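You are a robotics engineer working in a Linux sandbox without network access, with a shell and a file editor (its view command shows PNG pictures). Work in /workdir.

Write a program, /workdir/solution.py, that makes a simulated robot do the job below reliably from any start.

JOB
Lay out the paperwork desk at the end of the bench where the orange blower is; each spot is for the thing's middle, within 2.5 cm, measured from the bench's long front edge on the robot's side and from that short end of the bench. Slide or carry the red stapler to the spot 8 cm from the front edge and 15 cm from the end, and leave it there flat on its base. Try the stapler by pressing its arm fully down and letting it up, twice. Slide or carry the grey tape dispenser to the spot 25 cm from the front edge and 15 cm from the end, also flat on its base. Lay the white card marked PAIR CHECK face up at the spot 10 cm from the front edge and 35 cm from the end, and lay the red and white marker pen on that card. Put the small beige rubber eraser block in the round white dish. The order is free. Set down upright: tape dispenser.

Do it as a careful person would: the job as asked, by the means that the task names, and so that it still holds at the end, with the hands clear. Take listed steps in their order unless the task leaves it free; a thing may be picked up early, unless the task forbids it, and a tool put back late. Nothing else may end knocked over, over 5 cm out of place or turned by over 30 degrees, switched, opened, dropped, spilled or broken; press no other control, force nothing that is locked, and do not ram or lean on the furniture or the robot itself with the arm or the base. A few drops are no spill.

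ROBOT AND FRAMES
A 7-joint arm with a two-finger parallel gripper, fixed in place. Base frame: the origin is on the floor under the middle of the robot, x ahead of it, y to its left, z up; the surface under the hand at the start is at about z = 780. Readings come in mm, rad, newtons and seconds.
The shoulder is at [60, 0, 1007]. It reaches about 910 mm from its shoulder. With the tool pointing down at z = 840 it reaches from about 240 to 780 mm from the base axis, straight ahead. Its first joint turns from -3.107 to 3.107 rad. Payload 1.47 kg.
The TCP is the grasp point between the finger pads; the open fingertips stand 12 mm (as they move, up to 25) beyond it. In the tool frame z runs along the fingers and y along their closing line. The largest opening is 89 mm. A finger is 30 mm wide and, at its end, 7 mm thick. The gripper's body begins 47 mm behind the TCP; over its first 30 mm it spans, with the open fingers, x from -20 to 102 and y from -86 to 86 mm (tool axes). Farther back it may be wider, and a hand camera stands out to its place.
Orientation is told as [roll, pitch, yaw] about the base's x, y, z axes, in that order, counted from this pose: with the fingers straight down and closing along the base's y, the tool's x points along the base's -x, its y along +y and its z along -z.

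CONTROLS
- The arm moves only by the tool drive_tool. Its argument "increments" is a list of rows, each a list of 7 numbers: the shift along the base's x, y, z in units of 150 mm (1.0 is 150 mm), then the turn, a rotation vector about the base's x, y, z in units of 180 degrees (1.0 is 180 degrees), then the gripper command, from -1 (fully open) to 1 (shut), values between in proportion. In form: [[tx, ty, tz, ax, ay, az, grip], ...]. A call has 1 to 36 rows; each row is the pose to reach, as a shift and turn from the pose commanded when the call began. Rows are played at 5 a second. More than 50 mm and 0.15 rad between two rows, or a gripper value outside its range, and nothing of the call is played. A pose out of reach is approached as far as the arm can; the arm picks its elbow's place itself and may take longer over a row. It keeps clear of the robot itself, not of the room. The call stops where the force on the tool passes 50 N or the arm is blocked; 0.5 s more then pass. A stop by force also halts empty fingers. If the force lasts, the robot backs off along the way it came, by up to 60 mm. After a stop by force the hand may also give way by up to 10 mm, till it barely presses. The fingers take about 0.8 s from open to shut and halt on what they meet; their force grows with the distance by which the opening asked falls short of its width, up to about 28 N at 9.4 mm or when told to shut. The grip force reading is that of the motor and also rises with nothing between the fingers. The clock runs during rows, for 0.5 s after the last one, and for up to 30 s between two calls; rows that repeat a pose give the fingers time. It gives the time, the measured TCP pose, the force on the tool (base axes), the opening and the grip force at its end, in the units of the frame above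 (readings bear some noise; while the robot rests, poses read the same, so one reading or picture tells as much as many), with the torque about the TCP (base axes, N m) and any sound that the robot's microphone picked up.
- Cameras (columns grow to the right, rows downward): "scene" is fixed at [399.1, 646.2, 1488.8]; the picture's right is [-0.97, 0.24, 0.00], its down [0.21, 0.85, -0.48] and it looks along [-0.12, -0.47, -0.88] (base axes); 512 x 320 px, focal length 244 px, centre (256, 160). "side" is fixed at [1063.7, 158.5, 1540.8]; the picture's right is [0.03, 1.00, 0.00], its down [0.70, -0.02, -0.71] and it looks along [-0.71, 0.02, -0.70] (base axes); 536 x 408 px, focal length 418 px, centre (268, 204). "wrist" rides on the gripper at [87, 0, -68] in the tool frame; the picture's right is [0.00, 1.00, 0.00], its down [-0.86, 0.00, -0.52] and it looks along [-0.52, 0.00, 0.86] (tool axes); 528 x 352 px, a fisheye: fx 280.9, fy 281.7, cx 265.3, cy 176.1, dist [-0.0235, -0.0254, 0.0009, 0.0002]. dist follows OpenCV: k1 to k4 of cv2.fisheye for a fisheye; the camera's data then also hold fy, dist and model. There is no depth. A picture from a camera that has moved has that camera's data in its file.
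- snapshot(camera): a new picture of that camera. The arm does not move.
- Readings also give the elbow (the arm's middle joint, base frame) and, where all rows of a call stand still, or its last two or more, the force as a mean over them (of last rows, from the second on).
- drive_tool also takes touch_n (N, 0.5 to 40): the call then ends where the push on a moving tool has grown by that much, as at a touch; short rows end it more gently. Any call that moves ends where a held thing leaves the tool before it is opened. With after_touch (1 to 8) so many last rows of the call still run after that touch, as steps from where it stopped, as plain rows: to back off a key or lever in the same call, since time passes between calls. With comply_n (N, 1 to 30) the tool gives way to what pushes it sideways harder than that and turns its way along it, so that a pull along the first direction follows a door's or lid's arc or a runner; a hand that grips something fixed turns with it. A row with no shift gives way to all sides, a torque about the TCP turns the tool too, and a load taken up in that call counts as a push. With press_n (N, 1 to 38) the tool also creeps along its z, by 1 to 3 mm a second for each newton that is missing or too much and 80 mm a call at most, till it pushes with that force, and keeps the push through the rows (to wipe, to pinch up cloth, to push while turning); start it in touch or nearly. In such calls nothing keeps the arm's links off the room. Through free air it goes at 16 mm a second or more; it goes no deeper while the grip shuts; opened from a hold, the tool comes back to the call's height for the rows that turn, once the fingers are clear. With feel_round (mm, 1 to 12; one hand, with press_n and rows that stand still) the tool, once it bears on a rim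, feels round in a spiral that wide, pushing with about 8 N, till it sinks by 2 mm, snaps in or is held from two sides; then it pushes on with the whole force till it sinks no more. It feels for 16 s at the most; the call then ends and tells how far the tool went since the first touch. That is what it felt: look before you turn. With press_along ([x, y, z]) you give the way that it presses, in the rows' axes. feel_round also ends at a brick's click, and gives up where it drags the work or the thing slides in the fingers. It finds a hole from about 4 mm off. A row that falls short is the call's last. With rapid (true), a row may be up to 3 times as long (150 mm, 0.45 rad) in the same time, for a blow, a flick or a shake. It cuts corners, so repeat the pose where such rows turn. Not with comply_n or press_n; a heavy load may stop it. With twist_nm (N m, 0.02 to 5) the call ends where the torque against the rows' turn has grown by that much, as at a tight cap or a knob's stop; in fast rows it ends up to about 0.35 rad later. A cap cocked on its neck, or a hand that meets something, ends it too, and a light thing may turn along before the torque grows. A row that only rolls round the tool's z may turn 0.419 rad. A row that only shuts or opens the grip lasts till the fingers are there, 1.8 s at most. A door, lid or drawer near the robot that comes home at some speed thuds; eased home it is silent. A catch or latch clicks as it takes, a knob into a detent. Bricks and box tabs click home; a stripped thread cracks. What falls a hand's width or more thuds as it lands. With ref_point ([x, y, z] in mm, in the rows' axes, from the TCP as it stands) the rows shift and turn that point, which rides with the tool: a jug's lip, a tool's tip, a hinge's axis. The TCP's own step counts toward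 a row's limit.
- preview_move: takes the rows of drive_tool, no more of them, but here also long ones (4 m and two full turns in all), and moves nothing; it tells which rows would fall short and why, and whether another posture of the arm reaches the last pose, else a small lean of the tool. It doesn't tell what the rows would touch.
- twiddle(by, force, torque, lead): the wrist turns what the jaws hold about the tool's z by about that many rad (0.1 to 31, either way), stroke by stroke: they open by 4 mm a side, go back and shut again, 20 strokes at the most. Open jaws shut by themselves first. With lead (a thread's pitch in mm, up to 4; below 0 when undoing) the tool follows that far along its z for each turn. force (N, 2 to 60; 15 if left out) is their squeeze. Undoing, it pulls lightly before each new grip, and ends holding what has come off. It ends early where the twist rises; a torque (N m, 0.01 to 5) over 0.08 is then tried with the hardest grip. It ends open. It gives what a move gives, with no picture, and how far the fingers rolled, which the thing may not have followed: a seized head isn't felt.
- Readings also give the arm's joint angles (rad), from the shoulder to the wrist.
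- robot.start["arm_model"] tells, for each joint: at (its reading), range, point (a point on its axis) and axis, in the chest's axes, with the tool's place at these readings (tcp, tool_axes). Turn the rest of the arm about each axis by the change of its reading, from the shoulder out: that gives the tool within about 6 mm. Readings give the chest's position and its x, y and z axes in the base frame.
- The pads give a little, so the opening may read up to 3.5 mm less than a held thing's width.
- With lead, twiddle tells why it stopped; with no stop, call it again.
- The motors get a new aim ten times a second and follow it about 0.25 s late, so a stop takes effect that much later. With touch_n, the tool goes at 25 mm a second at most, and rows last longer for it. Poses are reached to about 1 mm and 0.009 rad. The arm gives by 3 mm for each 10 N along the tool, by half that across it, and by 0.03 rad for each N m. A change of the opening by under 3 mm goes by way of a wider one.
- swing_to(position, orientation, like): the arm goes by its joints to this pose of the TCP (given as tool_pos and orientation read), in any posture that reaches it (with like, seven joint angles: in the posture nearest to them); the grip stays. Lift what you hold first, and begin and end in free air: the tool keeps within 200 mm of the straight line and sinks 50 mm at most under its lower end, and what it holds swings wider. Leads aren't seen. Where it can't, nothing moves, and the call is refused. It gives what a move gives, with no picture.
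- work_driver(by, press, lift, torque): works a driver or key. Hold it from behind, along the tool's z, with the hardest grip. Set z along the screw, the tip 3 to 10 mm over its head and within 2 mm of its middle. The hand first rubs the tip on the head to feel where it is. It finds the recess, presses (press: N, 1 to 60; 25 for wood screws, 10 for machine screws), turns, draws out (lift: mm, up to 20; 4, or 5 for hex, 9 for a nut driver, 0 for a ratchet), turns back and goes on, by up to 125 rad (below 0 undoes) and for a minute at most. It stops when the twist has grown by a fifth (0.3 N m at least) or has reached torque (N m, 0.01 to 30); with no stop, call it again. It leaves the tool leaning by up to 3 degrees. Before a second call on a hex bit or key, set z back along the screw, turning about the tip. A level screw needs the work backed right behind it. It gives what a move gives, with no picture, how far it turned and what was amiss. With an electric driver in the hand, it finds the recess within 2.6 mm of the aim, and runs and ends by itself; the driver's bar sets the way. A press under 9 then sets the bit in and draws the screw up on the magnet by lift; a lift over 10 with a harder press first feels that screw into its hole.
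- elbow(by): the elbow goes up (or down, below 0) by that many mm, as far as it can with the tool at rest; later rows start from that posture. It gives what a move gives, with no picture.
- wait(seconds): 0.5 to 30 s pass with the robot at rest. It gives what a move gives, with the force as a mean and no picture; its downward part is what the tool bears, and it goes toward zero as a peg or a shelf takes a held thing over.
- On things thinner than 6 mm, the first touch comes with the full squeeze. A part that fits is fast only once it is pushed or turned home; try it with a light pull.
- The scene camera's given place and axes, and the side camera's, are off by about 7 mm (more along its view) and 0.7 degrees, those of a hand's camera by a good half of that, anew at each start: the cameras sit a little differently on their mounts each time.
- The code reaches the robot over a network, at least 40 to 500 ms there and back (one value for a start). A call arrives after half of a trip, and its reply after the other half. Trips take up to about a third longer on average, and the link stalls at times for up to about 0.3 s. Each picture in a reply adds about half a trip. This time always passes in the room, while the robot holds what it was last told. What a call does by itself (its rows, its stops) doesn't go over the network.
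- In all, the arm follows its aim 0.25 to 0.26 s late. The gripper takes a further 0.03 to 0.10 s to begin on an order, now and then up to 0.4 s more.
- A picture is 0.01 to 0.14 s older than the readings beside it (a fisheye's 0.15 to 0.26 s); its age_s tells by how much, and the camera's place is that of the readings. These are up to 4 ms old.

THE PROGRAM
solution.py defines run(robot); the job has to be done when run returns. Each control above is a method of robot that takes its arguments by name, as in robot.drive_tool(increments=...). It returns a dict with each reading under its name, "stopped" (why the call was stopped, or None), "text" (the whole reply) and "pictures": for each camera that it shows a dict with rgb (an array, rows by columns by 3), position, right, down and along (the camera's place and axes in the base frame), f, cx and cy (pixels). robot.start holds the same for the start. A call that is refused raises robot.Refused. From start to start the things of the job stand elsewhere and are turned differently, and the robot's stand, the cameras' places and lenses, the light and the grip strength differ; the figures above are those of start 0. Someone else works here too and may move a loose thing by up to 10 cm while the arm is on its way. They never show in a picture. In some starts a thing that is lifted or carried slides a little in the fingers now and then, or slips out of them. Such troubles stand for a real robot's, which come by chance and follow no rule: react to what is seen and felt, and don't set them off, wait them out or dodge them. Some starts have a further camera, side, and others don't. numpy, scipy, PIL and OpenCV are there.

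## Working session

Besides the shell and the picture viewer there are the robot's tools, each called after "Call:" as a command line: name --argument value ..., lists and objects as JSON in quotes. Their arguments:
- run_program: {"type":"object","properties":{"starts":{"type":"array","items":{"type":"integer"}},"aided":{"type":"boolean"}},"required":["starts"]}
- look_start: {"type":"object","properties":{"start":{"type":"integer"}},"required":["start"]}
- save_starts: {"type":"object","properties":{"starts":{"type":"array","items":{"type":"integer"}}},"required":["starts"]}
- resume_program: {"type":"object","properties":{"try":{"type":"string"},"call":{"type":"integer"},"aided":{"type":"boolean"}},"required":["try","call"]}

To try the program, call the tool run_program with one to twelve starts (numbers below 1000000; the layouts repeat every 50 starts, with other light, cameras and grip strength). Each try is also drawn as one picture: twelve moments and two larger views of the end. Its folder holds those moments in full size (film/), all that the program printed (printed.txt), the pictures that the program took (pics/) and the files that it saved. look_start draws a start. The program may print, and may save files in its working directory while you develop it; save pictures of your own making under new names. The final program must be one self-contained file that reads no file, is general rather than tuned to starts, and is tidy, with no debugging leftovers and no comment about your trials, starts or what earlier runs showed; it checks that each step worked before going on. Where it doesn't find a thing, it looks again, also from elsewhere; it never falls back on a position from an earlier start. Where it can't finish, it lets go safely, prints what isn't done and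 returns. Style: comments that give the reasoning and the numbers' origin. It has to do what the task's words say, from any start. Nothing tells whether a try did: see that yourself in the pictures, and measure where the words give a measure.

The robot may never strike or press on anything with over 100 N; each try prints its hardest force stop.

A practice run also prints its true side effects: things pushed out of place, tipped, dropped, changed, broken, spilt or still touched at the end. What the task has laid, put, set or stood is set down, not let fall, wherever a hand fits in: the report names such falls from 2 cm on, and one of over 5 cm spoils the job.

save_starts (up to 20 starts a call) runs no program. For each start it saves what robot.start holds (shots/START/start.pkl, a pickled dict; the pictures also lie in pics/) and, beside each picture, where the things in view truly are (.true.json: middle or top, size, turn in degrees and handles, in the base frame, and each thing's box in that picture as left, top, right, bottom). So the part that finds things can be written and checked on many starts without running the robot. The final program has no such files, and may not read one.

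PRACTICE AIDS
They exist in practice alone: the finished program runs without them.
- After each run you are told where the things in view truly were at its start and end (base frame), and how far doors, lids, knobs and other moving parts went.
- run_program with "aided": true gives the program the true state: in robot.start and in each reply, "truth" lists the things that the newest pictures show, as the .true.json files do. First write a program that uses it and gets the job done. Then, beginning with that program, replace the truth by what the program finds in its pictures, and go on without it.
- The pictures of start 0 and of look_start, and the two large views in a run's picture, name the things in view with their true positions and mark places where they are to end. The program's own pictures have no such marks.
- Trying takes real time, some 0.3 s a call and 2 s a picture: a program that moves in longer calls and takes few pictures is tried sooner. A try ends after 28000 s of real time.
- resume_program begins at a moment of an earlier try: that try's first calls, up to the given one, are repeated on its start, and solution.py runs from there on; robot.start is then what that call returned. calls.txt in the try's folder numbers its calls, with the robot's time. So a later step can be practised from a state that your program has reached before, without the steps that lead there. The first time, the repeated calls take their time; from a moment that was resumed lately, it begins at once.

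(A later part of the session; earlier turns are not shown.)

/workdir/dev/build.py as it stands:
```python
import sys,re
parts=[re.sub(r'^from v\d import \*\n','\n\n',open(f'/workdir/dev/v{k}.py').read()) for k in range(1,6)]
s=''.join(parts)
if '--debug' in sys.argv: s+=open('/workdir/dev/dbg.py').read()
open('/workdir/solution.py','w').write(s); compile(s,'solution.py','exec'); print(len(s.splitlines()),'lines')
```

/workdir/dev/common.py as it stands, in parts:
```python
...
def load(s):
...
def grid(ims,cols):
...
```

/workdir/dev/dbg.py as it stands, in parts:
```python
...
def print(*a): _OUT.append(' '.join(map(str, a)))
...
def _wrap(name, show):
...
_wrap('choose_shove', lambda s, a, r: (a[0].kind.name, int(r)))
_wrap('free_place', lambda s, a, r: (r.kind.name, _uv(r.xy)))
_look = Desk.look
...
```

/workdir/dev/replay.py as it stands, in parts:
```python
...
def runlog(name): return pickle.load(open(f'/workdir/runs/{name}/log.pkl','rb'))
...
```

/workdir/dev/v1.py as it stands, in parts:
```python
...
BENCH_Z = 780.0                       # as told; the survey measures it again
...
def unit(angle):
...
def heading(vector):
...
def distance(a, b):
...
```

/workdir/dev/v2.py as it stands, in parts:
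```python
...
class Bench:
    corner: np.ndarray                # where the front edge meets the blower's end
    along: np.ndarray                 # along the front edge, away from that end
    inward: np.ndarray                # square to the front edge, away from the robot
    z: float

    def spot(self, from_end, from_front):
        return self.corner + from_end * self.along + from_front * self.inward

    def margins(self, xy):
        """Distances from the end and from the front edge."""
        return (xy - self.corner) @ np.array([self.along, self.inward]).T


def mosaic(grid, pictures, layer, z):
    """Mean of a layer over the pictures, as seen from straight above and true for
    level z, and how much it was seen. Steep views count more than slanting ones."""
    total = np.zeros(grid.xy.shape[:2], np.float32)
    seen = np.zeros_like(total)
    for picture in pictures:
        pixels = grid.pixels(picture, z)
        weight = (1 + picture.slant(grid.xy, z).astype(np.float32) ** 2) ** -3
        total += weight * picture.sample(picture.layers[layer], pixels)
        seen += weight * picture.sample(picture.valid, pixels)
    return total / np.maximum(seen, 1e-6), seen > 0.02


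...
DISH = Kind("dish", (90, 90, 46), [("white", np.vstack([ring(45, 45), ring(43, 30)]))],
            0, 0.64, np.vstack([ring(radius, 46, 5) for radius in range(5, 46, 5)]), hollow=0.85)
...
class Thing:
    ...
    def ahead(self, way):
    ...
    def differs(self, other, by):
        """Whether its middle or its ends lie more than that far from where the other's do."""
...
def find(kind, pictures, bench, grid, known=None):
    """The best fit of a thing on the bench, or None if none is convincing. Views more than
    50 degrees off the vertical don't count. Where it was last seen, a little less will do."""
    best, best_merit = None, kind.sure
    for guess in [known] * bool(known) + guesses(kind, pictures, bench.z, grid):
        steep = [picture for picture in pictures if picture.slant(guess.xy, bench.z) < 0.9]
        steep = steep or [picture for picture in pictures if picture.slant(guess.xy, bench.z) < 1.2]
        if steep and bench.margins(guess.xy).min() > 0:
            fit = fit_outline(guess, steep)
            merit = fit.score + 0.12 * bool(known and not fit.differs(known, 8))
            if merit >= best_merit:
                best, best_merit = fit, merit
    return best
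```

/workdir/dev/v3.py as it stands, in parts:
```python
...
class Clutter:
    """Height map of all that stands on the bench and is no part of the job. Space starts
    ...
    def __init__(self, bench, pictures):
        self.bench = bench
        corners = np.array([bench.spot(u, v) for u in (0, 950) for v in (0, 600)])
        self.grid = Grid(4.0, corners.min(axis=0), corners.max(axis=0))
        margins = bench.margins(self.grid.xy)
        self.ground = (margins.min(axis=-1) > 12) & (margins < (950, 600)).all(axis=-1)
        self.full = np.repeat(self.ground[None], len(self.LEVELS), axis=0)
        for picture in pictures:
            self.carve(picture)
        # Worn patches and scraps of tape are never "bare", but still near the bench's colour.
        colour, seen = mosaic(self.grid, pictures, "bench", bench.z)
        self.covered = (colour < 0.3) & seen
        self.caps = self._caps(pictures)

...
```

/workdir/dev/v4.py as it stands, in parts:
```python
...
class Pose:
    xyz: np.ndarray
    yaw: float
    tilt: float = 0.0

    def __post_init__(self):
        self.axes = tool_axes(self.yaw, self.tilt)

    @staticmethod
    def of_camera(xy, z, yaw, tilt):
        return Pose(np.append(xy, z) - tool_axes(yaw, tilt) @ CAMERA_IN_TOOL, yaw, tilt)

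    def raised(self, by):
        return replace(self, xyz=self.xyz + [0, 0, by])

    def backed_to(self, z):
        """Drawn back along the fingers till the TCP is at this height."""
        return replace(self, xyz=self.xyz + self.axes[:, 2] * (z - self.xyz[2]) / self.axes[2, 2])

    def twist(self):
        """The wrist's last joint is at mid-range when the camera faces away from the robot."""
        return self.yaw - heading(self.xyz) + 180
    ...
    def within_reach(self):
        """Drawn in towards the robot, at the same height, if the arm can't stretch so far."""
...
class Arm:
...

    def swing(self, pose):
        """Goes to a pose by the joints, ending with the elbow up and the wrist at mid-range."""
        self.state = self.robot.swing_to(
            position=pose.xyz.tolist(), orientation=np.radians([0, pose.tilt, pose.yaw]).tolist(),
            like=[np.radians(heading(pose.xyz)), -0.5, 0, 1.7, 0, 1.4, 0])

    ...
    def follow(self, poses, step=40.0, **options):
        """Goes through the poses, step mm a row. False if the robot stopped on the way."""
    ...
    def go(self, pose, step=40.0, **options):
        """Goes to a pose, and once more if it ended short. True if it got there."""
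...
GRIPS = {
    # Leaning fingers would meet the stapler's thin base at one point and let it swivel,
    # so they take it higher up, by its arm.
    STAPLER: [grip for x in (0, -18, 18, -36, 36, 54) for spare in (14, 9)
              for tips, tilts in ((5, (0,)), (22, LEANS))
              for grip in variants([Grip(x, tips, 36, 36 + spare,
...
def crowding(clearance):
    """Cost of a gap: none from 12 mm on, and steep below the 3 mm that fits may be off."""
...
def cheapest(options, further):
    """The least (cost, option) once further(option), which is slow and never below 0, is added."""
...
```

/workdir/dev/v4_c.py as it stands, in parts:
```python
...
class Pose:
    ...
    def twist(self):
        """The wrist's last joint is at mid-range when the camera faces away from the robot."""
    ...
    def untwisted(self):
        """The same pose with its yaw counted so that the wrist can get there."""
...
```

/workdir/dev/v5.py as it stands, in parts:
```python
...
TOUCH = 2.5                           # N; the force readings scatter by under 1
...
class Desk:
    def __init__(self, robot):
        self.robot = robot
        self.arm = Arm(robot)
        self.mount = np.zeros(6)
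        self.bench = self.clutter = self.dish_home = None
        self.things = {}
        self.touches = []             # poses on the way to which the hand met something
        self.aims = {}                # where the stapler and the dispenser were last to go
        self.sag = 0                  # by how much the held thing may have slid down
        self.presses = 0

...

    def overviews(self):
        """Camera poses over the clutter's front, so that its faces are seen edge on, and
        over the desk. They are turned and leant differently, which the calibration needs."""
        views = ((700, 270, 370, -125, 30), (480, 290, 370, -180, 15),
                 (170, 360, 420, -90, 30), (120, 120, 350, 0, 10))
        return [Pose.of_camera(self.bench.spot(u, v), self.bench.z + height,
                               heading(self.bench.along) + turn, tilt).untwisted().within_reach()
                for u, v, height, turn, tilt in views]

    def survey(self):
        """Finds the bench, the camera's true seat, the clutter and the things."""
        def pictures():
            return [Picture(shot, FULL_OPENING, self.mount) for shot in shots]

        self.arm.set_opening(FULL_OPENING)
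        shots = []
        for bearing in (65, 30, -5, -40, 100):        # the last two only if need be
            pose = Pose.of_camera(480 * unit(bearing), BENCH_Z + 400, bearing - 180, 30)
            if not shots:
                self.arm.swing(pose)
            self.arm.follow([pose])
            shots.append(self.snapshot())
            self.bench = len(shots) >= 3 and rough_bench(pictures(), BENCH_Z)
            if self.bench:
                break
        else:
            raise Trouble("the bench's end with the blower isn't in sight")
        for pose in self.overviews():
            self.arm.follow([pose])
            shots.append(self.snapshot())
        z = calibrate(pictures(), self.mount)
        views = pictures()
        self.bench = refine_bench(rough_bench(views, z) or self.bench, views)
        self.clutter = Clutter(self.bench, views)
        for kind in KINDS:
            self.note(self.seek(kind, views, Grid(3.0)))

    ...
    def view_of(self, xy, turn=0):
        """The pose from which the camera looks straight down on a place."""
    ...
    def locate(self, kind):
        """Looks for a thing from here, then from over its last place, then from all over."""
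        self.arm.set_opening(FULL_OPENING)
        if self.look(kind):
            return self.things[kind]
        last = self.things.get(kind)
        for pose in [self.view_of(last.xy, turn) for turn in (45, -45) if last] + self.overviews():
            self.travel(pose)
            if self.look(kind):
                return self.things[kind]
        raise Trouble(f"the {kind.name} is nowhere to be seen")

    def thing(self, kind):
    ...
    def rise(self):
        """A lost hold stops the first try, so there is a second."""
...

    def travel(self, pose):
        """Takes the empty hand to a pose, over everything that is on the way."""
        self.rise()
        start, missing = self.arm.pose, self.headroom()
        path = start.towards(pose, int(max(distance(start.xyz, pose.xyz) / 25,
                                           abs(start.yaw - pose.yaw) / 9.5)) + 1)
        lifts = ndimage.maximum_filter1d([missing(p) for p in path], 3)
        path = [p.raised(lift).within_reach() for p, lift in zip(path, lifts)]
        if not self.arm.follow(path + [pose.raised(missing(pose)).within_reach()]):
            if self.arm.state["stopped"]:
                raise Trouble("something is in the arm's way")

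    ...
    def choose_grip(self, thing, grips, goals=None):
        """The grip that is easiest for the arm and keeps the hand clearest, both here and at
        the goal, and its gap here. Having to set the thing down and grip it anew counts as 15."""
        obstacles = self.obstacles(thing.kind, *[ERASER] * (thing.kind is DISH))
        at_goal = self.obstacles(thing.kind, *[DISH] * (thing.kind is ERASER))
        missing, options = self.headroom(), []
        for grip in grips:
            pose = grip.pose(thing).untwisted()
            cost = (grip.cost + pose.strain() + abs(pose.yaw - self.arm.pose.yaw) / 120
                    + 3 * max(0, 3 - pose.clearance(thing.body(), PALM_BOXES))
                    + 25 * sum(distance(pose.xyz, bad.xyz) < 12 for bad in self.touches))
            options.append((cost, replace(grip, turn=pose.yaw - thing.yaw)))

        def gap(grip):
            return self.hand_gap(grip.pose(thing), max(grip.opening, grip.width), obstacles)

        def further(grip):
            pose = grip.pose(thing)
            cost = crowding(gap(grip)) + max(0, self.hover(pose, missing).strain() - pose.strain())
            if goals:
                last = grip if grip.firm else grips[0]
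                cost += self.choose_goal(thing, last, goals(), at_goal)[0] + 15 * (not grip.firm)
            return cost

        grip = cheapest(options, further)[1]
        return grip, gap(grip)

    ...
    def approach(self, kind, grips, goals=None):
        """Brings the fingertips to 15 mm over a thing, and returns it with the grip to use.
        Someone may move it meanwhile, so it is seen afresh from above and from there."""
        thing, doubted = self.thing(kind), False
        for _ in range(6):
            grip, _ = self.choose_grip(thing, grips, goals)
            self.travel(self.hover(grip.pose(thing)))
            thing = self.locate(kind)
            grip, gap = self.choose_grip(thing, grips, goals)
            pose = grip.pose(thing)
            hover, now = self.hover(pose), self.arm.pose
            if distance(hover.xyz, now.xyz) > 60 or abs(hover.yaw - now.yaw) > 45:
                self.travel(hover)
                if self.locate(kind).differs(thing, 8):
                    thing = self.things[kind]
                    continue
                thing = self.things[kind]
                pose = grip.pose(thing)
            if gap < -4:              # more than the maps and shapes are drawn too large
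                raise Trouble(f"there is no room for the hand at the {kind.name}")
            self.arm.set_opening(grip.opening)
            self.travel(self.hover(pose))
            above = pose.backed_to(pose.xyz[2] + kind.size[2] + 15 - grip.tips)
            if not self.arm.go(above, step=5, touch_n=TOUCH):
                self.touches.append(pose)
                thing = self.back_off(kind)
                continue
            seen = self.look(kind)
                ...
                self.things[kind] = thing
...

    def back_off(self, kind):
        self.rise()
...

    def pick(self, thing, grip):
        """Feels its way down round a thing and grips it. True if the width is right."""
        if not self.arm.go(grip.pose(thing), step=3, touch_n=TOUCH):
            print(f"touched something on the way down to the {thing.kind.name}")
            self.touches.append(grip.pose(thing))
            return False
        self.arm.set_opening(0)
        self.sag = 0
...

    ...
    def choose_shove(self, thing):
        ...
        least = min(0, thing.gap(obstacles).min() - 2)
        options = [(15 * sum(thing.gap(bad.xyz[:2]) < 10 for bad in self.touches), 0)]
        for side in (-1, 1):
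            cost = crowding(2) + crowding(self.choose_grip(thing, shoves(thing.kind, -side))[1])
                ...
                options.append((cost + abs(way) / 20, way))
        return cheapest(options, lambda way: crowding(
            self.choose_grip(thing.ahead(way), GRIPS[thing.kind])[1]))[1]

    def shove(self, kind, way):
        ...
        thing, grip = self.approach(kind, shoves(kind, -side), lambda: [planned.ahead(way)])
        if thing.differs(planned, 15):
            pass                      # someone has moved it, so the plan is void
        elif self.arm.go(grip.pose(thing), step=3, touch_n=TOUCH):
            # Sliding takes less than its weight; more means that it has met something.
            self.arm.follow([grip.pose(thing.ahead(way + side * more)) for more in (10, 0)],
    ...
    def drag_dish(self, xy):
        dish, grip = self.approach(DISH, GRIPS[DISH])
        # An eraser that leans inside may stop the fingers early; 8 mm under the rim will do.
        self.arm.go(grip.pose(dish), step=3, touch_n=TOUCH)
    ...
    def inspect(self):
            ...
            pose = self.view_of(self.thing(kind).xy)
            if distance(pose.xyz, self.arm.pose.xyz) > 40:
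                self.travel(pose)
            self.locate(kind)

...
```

```bash
cd /workdir/runs; grep -h "STOP" */dbg.txt | sed 's/.*j3 [-0-9.]* *//' | cut -c1-130 | sort | uniq -c | sort -rn | head; echo strokes; cat 0{13,14,15,16,17,18,19,20,21}*/dbg.txt | grep "press_n" | grep -v " r4 " | sed 's/.*F\[//; s/\].*//' | python -c "
import sys,numpy as np
F=np.array([[float(x) for x in l.split(',')] for l in sys.stdin]); print(len(F)); print('Fz',np.percentile(F[:,2],[0,5,25,50,75,95,100])); print('Fxy',np.percentile(np.hypot(F[:,0],F[:,1]),[0,5,25,50,75,95,100]).round(1))"; sed -n 41,75p 021_start158/dbg.txt | cut -c1-140; python - <<'E'
import sys; sys.path.insert(0,'/workdir/dev')
from replay import *
L=runlog('021_start158')['log']
for i in (8,9,10,11,12): print(i,L[i]['at']['joint angles'],L[i]['at']['elbow'],L[i]['at']['tool_pos'])
print(L[11]['at']['text'][:700])
print([j['range'] for j in load(0)['arm_model']['joints']] if 'joints' in load(0)['arm_model'] else load(0)['arm_model'])
E
```

```text
      2 STOP stopped in row 2: the force on the tool passed its limit at 56 N (the readings are from after the stop); the c 
      2 STOP stopped in row 2: the force on the tool passed its limit at 53 N (the readings are from after the stop); the c 
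      1 {'press_n': 12} STOP stopped in row 11: the force on the tool passed its limit at 50 N (the readings are from after the stop); the
      1 STOP stopped in row 3: the held thing left the tool; the commanded pose is now the measured one 
      1 STOP stopped in row 3: the force on the tool passed its limit at 50 N (the readings are from after the stop); the c 
      1 STOP stopped in row 2: the force on the tool passed its limit at 78 N (the readings are from after the stop); the c 
      1 STOP stopped in row 2: the force on the tool passed its limit at 74 N (the readings are from after the stop); the c 
      1 STOP stopped in row 2: the force on the tool passed its limit at 61 N (the readings are from after the stop); the c 
      1 STOP stopped in row 2: the force on the tool passed its limit at 58 N (the readings are from after the stop); the c 
      1 STOP stopped in row 2: the force on the tool passed its limit at 57 N (the readings are from after the stop); the c 
strokes
86
Fz [ 1.     10.745  11.4125 11.805  12.2975 12.9275 13.34  ]
Fxy [0.5 3.7 4.3 4.8 5.  5.4 5.7]
      #36 t72 drive r3 uv[200, 202] h165.3 rpy[0, 24, -68] w56.0 F[-0.02, -0.02, 0.01] j3 -1.1   
      #37 t73 drive r18 uv[200, 201] h165.2 rpy[0, 24, -68] w56.0 F[0.0, -0.4, 0.3] j3 -1.1   
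      #38 t74 drive r29 uv[198, 201] h164.2 rpy[0, 24, -68] w56.0 F[0.5, -0.6, 0.0] j3 -1.1 {'touch_n': 2.5}  
      #39 t76 drive r3 uv[199, 201] h164.2 rpy[0, 24, -68] w88.6 F[-0.08, -0.04, 0.08] j3 -1.1   
    fit[12] eraser [173, 274] yaw156 s0.94 err [-0.1  0.5] -1 z8
      #41 t77 drive r18 uv[199, 200] h163.5 rpy[0, 24, -68] w88.6 F[0.2, 0.3, 0.3] j3 -1.1   
    fit[13] eraser [173, 275] yaw157 s0.94 err [0.1 1. ] -0 z8
      #43 t78 drive r18 uv[198, 199] h163.6 rpy[1, 23, -68] w88.6 F[-0.2, 0.2, 0.3] j3 -1.1   
    fit[14] eraser [174, 275] yaw157 s0.94 err [1.  0.2] -0 z8
      #45 t80 drive r3 uv[198, 199] h163.7 rpy[1, 23, -68] w49.8 F[-0.03, 0.1, -0.22] j3 -1.1   
      #46 t80 drive r18 uv[197, 199] h163.1 rpy[1, 23, -68] w49.8 F[0.5, 0.8, -0.3] j3 -1.1   
      #47 t81 drive r30 uv[198, 198] h161.6 rpy[1, 23, -68] w49.8 F[0.6, 0.4, -1.0] j3 -1.1 {'touch_n': 2.5}  
      #48 t83 drive r3 uv[197, 198] h161.9 rpy[1, 23, -68] w88.7 F[-0.21, -0.07, -0.1] j3 -1.1   
    fit[15] eraser [173, 275] yaw157 s0.94 err [0.  0.6] -0 z8
      #50 t84 drive r18 uv[196, 198] h161.8 rpy[1, 23, -68] w88.7 F[-0.7, -0.4, 0.2] j3 -1.1   
    fit[16] eraser [173, 274] yaw157 s0.94 err [-0.3  0.6] -0 z8
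      #52 t85 drive r18 uv[196, 197] h161.9 rpy[1, 23, -67] w88.7 F[0.0, -0.1, 0.8] j3 -1.1   
    fit[17] eraser [174, 274] yaw157 s0.93 err [0.2 0.4] -0 z8
      #54 t87 drive r3 uv[196, 197] h162.0 rpy[1, 23, -67] w50.0 F[0.03, 0.07, 0.0] j3 -1.1   
      #55 t88 drive r18 uv[195, 196] h161.8 rpy[1, 23, -67] w50.0 F[-0.1, 0.6, -0.5] j3 -1.1   
      #56 t88 drive r29 uv[195, 195] h160.8 rpy[1, 23, -67] w50.0 F[0.2, 0.1, 0.2] j3 -1.1 {'touch_n': 2.5}  
      #57 t90 drive r3 uv[195, 195] h160.9 rpy[1, 23, -67] w88.6 F[-0.01, -0.06, 0.16] j3 -1.1   
    fit[18] eraser [173, 274] yaw157 s0.94 err [0.1 0.4] 0 z8
      #59 t91 drive r18 uv[194, 195] h161.0 rpy[1, 23, -67] w88.6 F[-0.7, 0.6, -0.3] j3 -1.1   
    fit[19] eraser [173, 275] yaw157 s0.93 err [0.  0.7] -0 z8
      #61 t92 drive r18 uv[194, 195] h160.9 rpy[1, 23, -67] w88.6 F[0.2, -0.1, -0.2] j3 -1.1   
    fit[20] eraser [173, 274] yaw157 s0.93 err [0.1 0.5] -0 z8
      #63 t94 drive r3 uv[195, 194] h161.0 rpy[1, 22, -67] w56.1 F[-0.02, 0.0, 0.12] j3 -1.1   
      #64 t95 drive r13 uv[195, 194] h161.0 rpy[1, 22, -67] w56.1 F[0.5, -0.4, 0.0] j3 -1.1   
      #65 t96 drive r29 uv[194, 193] h159.9 rpy[1, 22, -67] w56.1 F[0.1, -0.5, 0.7] j3 -1.1 {'touch_n': 2.5}  
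      #66 t97 drive r3 uv[194, 193] h159.9 rpy[1, 22, -67] w88.9 F[0.05, 0.04, 0.1] j3 -1.1   
    fit[21] eraser [173, 274] yaw157 s0.93 err [-0.   0.5] -0 z8
      #68 t100 drive r13 uv[192, 224] h160.4 rpy[0, 15, -100] w88.9 F[-0.7, 1.3, 0.4] j3 -1.6   
    fit[22] eraser [172, 275] yaw157 s0.93 err [-0.4  1.4] -0 z8
      #70 t102 drive r3 uv[192, 224] h160.4 rpy[0, 15, -100] w65.8 F[0.0, 0.04, -0.2] j3 -1.6   
8 [0.798, 0.195, 0.18, 2.318, 2.566, 0.227, -2.733] [128.5, 84.8, 1285.3] [351.6, 421.0, 836.4]
9 [1.429, -0.672, -0.284, 2.805, 2.314, -0.199, -2.435] [56.6, -143.8, 1269.2] [255.3, 285.1, 938.6]
10 [3.061, -1.562, -1.058, 2.051, 1.794, -1.597, -3.058] [354.6, 22.1, 1034.4] [283.2, 356.1, 944.9]
11 [3.063, -1.56, -1.058, 2.053, 1.798, -1.597, -3.061] [354.5, 22.1, 1036.7] [281.6, 356.2, 945.3]
12 [3.065, -1.557, -1.063, 2.056, 1.796, -1.597, -3.056] [354.6, 24.7, 1035.8] [280.7, 356.6, 944.2]
clock: 70.5
tool_pos: [281.6, 356.2, 945.3]
orientation: [0.002, 0.42, -1.194]
force: [-0.7, 0.7, -0.2]
torque: [-0.03, 0.0, 0.03]
gripper_width: 88.5
grip_force: 0.2
joint angles: [3.063, -1.56, -1.058, 2.053, 1.798, -1.597, -3.061]
elbow: [354.5, 22.1, 1036.7]
out of reach, approached as far as the arm can: row 1 (row 1: joint 1, 7 at its end (1 is at the shoulder); short by 5.0 mm and 0.052 rad)
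joints allow a turn about the tool's z of: [6.283, 0.0]
chest position: [-0.1, -0.1, 1007.0]
chest axes: [[1.0, 0.0, 0.0], [0.0, 1.0, 0.0], [0.0, 0.0, 1.0]]
{'at': [0.9814, -0.48991, -0.00157, 2.2972, -0.00087, 1.3343, -2.16176], 'range': [[-3.05433, 3.05433], [-2.02458, 2.05949], [-3.05433, 3.05433], [-0.05236, 3.15905], [-3.05433, 3.05433], [-1.65806, 3.10669], [-3.05433, 3.05433]], 'point': [[60.0, 0.0, 0.0], [60.0, 0.0, 0.0], [-16.6, -114.6, 258.5], [9.2, -76.2, 283.2], [204.7, 215.5, 278.3], [204.7, 215.5, 278.3], [247.1, 278.6, 181.3]], 'axis': [[0.0, 0.0, 1.0], [-0.8313, 0.5559, 0.0], [-0.2616, -0.3912, 0.8824], [-0.8305, 0.557, 0.0007], [0.5413, 0.8075, -0.2343], [-0.8306, 0.5568, -0.0001], [0.0001, 0.0, -1.0]], 'slides': [False, False, False, False, False, False, False], 'tcp': [247.1, 278.6, 31.5], 'tool_axes': [[-1.0, -0.0004, -0.0001], [-0.0004, 1.0, 0.0], [0.0001, 0.0, -1.0]]}cat: '019*/dbg.txt': No such file or directory
```

```bash
cd /workdir/dev; python - <<'E'
from replay import *
J=[];N=[]
for d in sorted(glob.glob('/workdir/runs/0[12][0-9]_*/log.pkl')):
    n=d.split('/')[-2]
    if n<'013' or n.endswith('128'): continue
    for i,o in enumerate(runlog(n)['log']):
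        a=o['at']; _,t,y=np.degrees(a['orientation']); p=Pose(np.array(a['tool_pos']),y,t).untwisted()
        J.append([*a['joint angles'],a['elbow'][2],t,p.twist(),np.degrees(a['joint angles'][0])-heading(p.xyz)]); N.append((n,i))
J=np.array(J); np.set_printoptions(suppress=True,linewidth=150)
ok=np.array(['158' not in n for n,_ in N])
print(np.percentile(J[ok],[0,0.5,2,50,98,99.5,100],axis=0).round(2))
bad=(np.abs(J[:,4])>1.2)|(J[:,5]<0.3)|(J[:,7]<1150)|(np.abs(J[:,2])>1.4)
import collections
print(collections.Counter(n for (n,i),b in zip(N,bad) if b))
k=0
for (n,i),b,j in zip(N,bad&ok,J):
    if b:
        k+=1
        if k%3==0: print(n,i,j.round(1))
E
```

```text
[[  -2.26   -1.32   -1.11    0.97   -1.59   -0.16   -2.48  987.7   -12.32 -141.99 -152.92]
 [  -1.83   -1.17   -0.61    1.13   -1.37    0.38   -2.11 1087.33  -12.09 -115.5  -134.02]
 [  -1.22   -1.07   -0.24    1.2    -1.05    0.39   -1.83 1147.04  -11.78 -107.89 -112.86]
 [   0.37    0.      0.38    2.17   -0.      0.99    0.17 1280.7     0.29   -0.22  -17.34]
 [   1.12    1.05    2.02    2.93    0.81    1.51    1.96 1305.2    33.98  105.36   17.36]
 [   1.33    1.38    2.42    2.95    0.92    1.7     2.45 1306.4    35.98  136.88   32.55]
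 [   1.81    1.72    2.8     3.02    2.52    1.95    2.73 1309.1    48.01  144.86   60.45]]
Counter({'021_start158': 145, '016_start113': 34, '016_start176': 27, '013_start20': 15, '017_start113': 13, '015_start57': 8, '020_start114': 8, '013_start17': 7, '014_start15': 6, '021_start59': 3, '015_start176': 2, '018_start201': 2, '021_start73': 2, '014_start71': 1})
013_start17 51 [  -1.8    0.8    2.5    2.8   -0.9    0.7    0.7 1234.5   29.6   -0.1 -137.2]
013_start17 54 [  -1.3   -0.3    2.3    2.     0.3    0.5   -0.1 1276.8   30.2   -0.1 -131.6]
013_start20 8 [   1.1    0.5   -0.1    1.8    2.5    0.1   -2.5 1233.4   48.     8.1   13.3]
013_start20 11 [  -1.4   -1.2    1.9    1.4    0.9    1.3    1.1 1110.4   11.9  -80.9 -127.6]
013_start20 14 [  -1.1   -0.9    1.7    1.7    0.9    1.4    1.  1193.    -0.1  -83.9 -115.9]
013_start20 17 [  -1.2   -1.     1.6    1.6    0.8    1.4    1.3 1160.3   14.7  -93.7 -113.1]
013_start20 20 [  -2.2   -0.9    1.9    1.4    0.8    1.2    0.5 1166.5   12.   -49.8 -131.9]
014_start15 33 [  -0.8   -0.3    1.9    2.     0.5    0.6   -0.2 1277.9   29.9    0.4 -107.7]
014_start15 39 [  -0.9   -0.3    2.     2.     0.4    0.5   -0.2 1282.2   29.8    0.2 -113.1]
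015_start176 36 [  -1.8   -0.8    1.8    1.7    0.6    1.1    0.7 1208.7   11.8  -59.6 -117.9]
015_start57 8 [  -1.1   -1.     1.9    1.7    0.9    1.     0.7 1155.    11.8  -63.3 -117.3]
015_start57 11 [  -2.2   -0.8    1.9    1.5    0.8    1.4    0.4 1193.6   -0.1  -47.5 -131.3]
015_start57 15 [  -1.4   -0.4    1.5    2.3    0.5    0.9    0.5 1275.6    0.1  -52.   -88.4]
016_start113 39 [  -0.4    0.9    2.     2.3   -0.9    1.4   -0.5 1194.9   -0.4   75.2  -87.3]
016_start113 42 [  -1.     1.2    1.8    2.    -1.1    1.6   -1.  1128.6    0.   105.2  -70.7]
016_start113 45 [  -1.1    0.8    1.7    1.9   -1.2    1.1    0.7 1205.5   30.    -0.   -74.3]
016_start113 49 [  -1.     1.1    2.     2.5   -1.4    1.2    1.  1156.4   30.3    0.2  -96. ]
016_start113 52 [  -1.2    0.8    2.     2.3   -1.3    1.5    1.8 1224.    30.1  -48.6  -84.3]
016_start113 55 [  -0.1    0.9    1.8    1.7   -1.3    1.4    1.  1208.3   30.   -11.9  -62.1]
016_start113 58 [ -1.3   1.7   2.    2.3  -1.3   1.5  -0.  990.4  29.9  48.3 -88.4]
016_start113 61 [  -0.2    0.9    1.7    1.4   -1.2    1.9    2.  1193.2   15.2  -78.9  -44.6]
016_start113 64 [  -0.8    1.5    2.1    2.5   -1.6    1.5    1.  1057.3   30.     0.3  -83.5]
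016_start113 67 [  -1.     1.1    2.     2.3   -1.4    1.7    1.9 1161.1   30.2  -48.6  -74.5]
016_start113 70 [  -0.     1.     1.9    1.7   -1.4    1.5    1.  1171.    30.   -11.9  -58.6]
016_start176 21 [  -1.3   -1.     1.7    2.     0.7    0.9    0.9 1168.3   24.1  -68.6 -100.8]
016_start176 24 [  -0.1    1.1    1.7    2.3   -1.1    1.4   -0.2 1157.3    0.1   62.8  -77.2]
016_start176 27 [  -0.3    1.     1.8    2.4   -1.1    1.3   -0.3 1164.4   -0.3   68.9  -83.5]
016_start176 30 [  -0.3    1.     2.     2.3   -0.9    1.5   -0.3 1173.     0.2   69.8  -85.3]
016_start176 33 [  -1.     1.3    2.     2.3   -1.1    1.7   -0.7 1114.2    0.1   96.   -83.8]
016_start176 36 [  -1.     1.2    2.     2.4   -1.     1.6   -0.6 1123.7    0.1   87.4  -86.7]
016_start176 39 [  -1.     1.3    1.7    2.5   -1.3    1.4   -0.8 1092.5    0.   103.3  -86.1]
016_start176 42 [  -1.6    1.3    2.4    2.8   -1.1    1.2    0.9 1131.8   30.    -0.1 -122.6]
016_start176 45 [  -0.6    0.5    1.9    2.3   -0.9    0.6    0.8 1277.7   30.1   -0.4  -97.5]
017_start113 31 [   0.1   -1.2    0.7    2.9    0.9    1.    -0.5 1142.9   29.8    0.1  -34.5]
017_start113 36 [  -0.8    0.3    2.1    2.3   -0.3    1.1   -1.  1294.1   -0.1   79.8 -111.2]
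017_start113 39 [  -1.9    1.     2.7    2.9   -0.7    0.8    0.7 1194.    29.7    0.2 -145.5]
017_start113 42 [  -1.2    0.3    2.4    2.4   -0.5    0.4    0.5 1300.9   30.3   -0.1 -129.2]
018_start201 60 [  -0.4   -0.3    1.5    2.2    0.5    0.4   -0.3 1287.5   30.1    0.3  -82.9]
020_start114 14 [  -1.8   -0.4    2.8    2.3    0.2   -0.2    0.1 1264.2   36.    -4.5 -152.9]
020_start114 20 [  -1.7   -0.4    2.7    2.3   -0.    -0.1    0.3 1261.5   36.    -5.5 -149.2]
020_start114 62 [  -0.5   -0.2    1.5    2.3    0.3    0.5   -0.  1297.1   23.9   -3.7  -80.2]
021_start59 41 [   0.9   -1.3    0.5    3.     0.6    0.9   -0.2 1125.2   30.2   -0.3  -12.2]
```

```bash
cd /workdir/dev; grep -n "about\|approach\|the hand\|NOT F\|touched\|missed" ../runs/021_start158/dbg.txt | cut -c1-130 | awk -F: '{k=$2; gsub(/\[[0-9]+\]/,"",k); if(k!=p) print; p=k}' | head -60
```

```text
16:about to put the eraser in the dish
24:   approach ('eraser', 'x=0 tips=3 width=56 opening=66 cost=9 turn=-270 tilt=48 y=0 firm=0', 'clear', 13.4)
35:about to put the eraser in the dish
89:the hand doesn't get at the eraser
90:about to stand the tape dispenser on its spot
137:the hand doesn't get at the eraser
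138:about to stand the stapler on its spot
156:   approach ('stapler', 'x=0 tips=5 width=36 opening=50 cost=0 turn=-540 tilt=0 y=0 firm=1', 'clear', 42.6)
168:about to stand the stapler on its spot
177:   approach ('stapler', 'x=0 tips=5 width=36 opening=50 cost=0 turn=-540 tilt=0 y=0 firm=1', 'clear', 45.6)
179:touched something on the way down to the stapler
183:about to stand the stapler on its spot
191:    NOT FOUND[49] stapler
200:   approach ('stapler', 'x=103 tips=10 width=0 opening=0 cost=0 turn=-540 tilt=0 y=0 firm=1', 'clear', 50.9)
206:about to stand the stapler on its spot
214:    NOT FOUND[54] stapler
223:   approach ('stapler', 'x=103 tips=10 width=0 opening=0 cost=0 turn=-540 tilt=0 y=0 firm=1', 'clear', 51.4)
230:about to stand the stapler on its spot
238:    NOT FOUND[59] stapler
248:   approach ('stapler', 'x=103 tips=10 width=0 opening=0 cost=0 turn=-540 tilt=0 y=0 firm=1', 'clear', 52.5)
255:about to stand the stapler on its spot
264:    NOT FOUND[64] stapler
273:   approach ('stapler', 'x=103 tips=10 width=0 opening=0 cost=0 turn=-540 tilt=0 y=0 firm=1', 'clear', 51.9)
279:about to stand the stapler on its spot
288:    NOT FOUND[69] stapler
297:   approach ('stapler', 'x=103 tips=10 width=0 opening=0 cost=0 turn=-540 tilt=0 y=0 firm=1', 'clear', 52.9)
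303:about to stand the stapler on its spot
312:    NOT FOUND[74] stapler
321:   approach ('stapler', 'x=103 tips=10 width=0 opening=0 cost=0 turn=-540 tilt=0 y=0 firm=1', 'clear', 52.2)
327:about to press the stapler twice
382:the hand doesn't get at the stapler
383:about to lay the card on its spot
391:   approach ('card', 'x=0 tips=2 width=0 opening=0 cost=0 turn=-330 tilt=0 y=0 firm=1', 'clear', 24.7)
398:about to lay the card on its spot
406:   approach ('card', 'x=0 tips=2 width=0 opening=0 cost=0 turn=-330 tilt=0 y=0 firm=1', 'clear', 40.8)
413:about to lay the pen on the card
422:   approach ('marker pen', 'x=0 tips=2 width=16 opening=34 cost=0 turn=-360 tilt=0 y=0 firm=1', 'clear', 29.1)
444:about to put the eraser in the dish
453:   approach ('eraser', 'x=56 tips=3 width=0 opening=0 cost=2 turn=-270 tilt=12 y=0 firm=1', 'clear', 13.1)
459:about to put the eraser in the dish
467:   approach ('eraser', 'x=56 tips=3 width=0 opening=0 cost=0 turn=-360 tilt=0 y=0 firm=1', 'clear', 20.2)
474:about to put the eraser in the dish
484:   approach ('eraser', 'x=56 tips=3 width=0 opening=0 cost=4 turn=-360 tilt=34 y=0 firm=1', 'clear', 14.8)
490:about to put the eraser in the dish
498:   approach ('eraser', 'x=0 tips=3 width=40 opening=56 cost=0 turn=-360 tilt=0 y=0 firm=1', 'clear', 18.6)
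509:about to stand the tape dispenser on its spot
518:   approach ('tape dispenser', 'x=0 tips=12 width=58 opening=72 cost=0 turn=-540 tilt=0 y=0 firm=1', 'clear', 61.2)
531:about to stand the stapler on its spot
540:   approach ('stapler', 'x=-103 tips=10 width=0 opening=0 cost=0 turn=-450 tilt=0 y=0 firm=1', 'clear', 32.5)
547:about to stand the stapler on its spot
557:   approach ('stapler', 'x=-103 tips=10 width=0 opening=0 cost=0 turn=-450 tilt=0 y=0 firm=1', 'clear', 29.2)
563:about to stand the stapler on its spot
572:   approach ('stapler', 'x=-103 tips=10 width=0 opening=0 cost=0 turn=-450 tilt=0 y=0 firm=1', 'clear', 22.3)
578:about to stand the stapler on its spot
588:   approach ('stapler', 'x=0 tips=5 width=36 opening=50 cost=0 turn=-360 tilt=0 y=0 firm=1', 'clear', 34.0)
599:about to press the stapler twice
605:    NOT FOUND[142] stapler
614:   approach ('stapler', 'x=-41 tips=57 width=0 opening=0 cost=0 turn=-360 tilt=0 y=0 firm=1', 'clear', 60.0)
```

```bash
cd /workdir/dev; python - <<'E'
def sub(f,a,b):
    s=open(f).read(); assert s.count(a)==1,(f,a,s.count(a)); open(f,'w').write(s.replace(a,b))
sub('v4.py','''    def swing(self, pose):''','''    def wound(self):
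        """The arm picks its own posture. With the wrist flipped over, it soon runs into its
        joints' ends; with the elbow low, it sweeps over the bench."""
        joints = np.abs(self.state["joint angles"])
        return joints[4] > 1.7 or joints[::2].max() > 2.95 or self.state["elbow"][2] < 1100

    def swing(self, pose):''')
sub('v5.py','''    def overviews(self):''','''    @staticmethod
    def lookout(bearing):
        """An easy pose for the arm, high over everything, with the camera looking down."""
        return Pose.of_camera(480 * unit(bearing), BENCH_Z + 400, bearing - 180, 30)

    def overviews(self):''')
sub('v5.py','''            pose = Pose.of_camera(480 * unit(bearing), BENCH_Z + 400, bearing - 180, 30)
            if not shots:
                self.arm.swing(pose)
            self.arm.follow([pose])
''','''            if not shots:
                self.arm.swing(self.lookout(bearing))
            self.arm.follow([self.lookout(bearing)])
''')
sub('v5.py','''    def travel(self, pose):
        """Takes the empty hand to a pose, over everything that is on the way."""
        self.rise()
''','''    def unwind(self):
        """A swing may sink by 50 mm, so it starts 100 mm over the blower, the tallest thing."""
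        if self.arm.wound():
            self.rise()
            pose, high = self.arm.pose, self.bench.z + Clutter.BLOWER + 100
            self.arm.follow([pose.raised(max(0, high - pose.xyz[2])).within_reach()])
            if self.arm.pose.xyz[2] > high - 20:
                self.arm.swing(self.lookout(heading(pose.xyz)))

    def travel(self, pose):
        """Takes the empty hand to a pose, over everything that is on the way."""
        self.rise()
''')
sub('v5.py','''        for pose in [self.view_of(last.xy, turn) for turn in (45, -45) if last] + self.overviews():
            self.travel(pose)''','''        for pose in [self.view_of(last.xy, turn) for turn in (45, -45) if last] + self.overviews():
            self.unwind()
            self.travel(pose)''')
sub('v5.py','''        for _ in range(6):
            grip, _ = self.choose_grip(thing, grips, goals)''','''        for _ in range(6):
            self.unwind()
            grip, _ = self.choose_grip(thing, grips, goals)''')
sub('v5.py','''            if not self.arm.go(above, step=5, touch_n=TOUCH):
                self.touches.append(pose)
                thing''','''            if not self.feel(above, pose, step=5):
                thing''')
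sub('v5.py','''    def back_off(self, kind):''','''    def feel(self, pose, aim=None, step=3):
        """Goes gently to a pose. If it doesn't get there, the aim is shunned from then on."""
        if self.arm.go(pose, step, touch_n=TOUCH):
            return True
        print("the hand was held up on its way down")
        if self.arm.state["stopped"]:
            self.touches.append(aim or pose)
        self.shunned.append(aim or pose)
        return False

    def back_off(self, kind):''')
sub('v5.py','''        if not self.arm.go(grip.pose(thing), step=3, touch_n=TOUCH):
            print(f"touched something on the way down to the {thing.kind.name}")
            self.touches.append(grip.pose(thing))
            return False''','''        if not self.feel(grip.pose(thing)):
            return False''')
sub('v5.py','''        self.touches = []             # poses on the way to which the hand met something
''','''        self.shunned = []             # poses that the hand didn't get to
        self.touches = []             # those of them where it met something
''')
sub('v5.py','''< 12 for bad in self.touches))''','''< 12 for bad in self.shunned))''')
sub('v5.py','''        if thing.differs(planned, 15):
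            pass                      # someone has moved it, so the plan is void
        elif self.arm.go(grip.pose(thing), step=3, touch_n=TOUCH):
''','''        # If someone has moved it meanwhile, the plan is void.
        if not thing.differs(planned, 15) and self.feel(grip.pose(thing)):
''')
sub('v5.py','''        else:
            self.touches.append(grip.pose(thing))
        self.back_off(kind)''','''        self.back_off(kind)''')
sub('v5.py','''        options = [(15 * sum(thing.gap(bad.xyz[:2]) < 10 for bad in self.touches), 0)]
''','''        options = [(0, 0)]
''')
sub('v5.py','''        return cheapest(options, lambda way: crowding(
            self.choose_grip(thing.ahead(way), GRIPS[thing.kind])[1]))[1]''','''
        def awkward(way):
            there = thing.ahead(way)
            return (crowding(self.choose_grip(there, GRIPS[thing.kind])[1])
                    + 15 * sum(there.gap(bad.xyz[:2]) < 10 for bad in self.touches))

        return cheapest(options, awkward)[1]''')
sub('v5.py','''        dish, grip = self.approach(DISH, GRIPS[DISH])
''','''        dish, grip = self.approach(DISH, GRIPS[DISH], lambda: [replace(self.things[DISH], xy=xy)])
''')
sub('v5.py','''            if distance(pose.xyz, self.arm.pose.xyz) > 40:
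''','''            if distance(pose.xyz, self.arm.pose.xyz) > 40:
                self.unwind()
''')
sub('v2.py','''        if steep and bench.margins(guess.xy).min() > 0:''','''        if steep and bench.holds(guess.xy):''')
sub('v2.py','''

def mosaic(''','''
    def holds(self, xy, margin=0):
        """Whether places are on the part of the top that the arm can reach."""
        margins = self.margins(xy)
        return ((margins > margin) & (margins < self.WORK_AREA)).all(axis=-1)


def mosaic(''')
sub('v2.py','''    z: float

    def spot''','''    z: float
    WORK_AREA = (950, 600)

    def spot''')
sub('v3.py','''        corners = np.array([bench.spot(u, v) for u in (0, 950) for v in (0, 600)])
''','''        corners = np.array([bench.spot(*uv) for uv in product(*zip((0, 0), bench.WORK_AREA))])
''')
sub('v3.py','''        margins = bench.margins(self.grid.xy)
        self.ground = (margins.min(axis=-1) > 12) & (margins < (950, 600)).all(axis=-1)
''','''        self.ground = bench.holds(self.grid.xy, margin=12)
''')
sub('dbg.py','''_wrap('free_place\'''','''_uw = Desk.unwind
def _uw2(self):
    if self.arm.wound(): print('UNWIND', self.arm.state['joint angles'])
    _uw(self)
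Desk.unwind = _uw2
_wrap('free_place\'''')
E
python build.py --debug
```

```text
1761 lines
```

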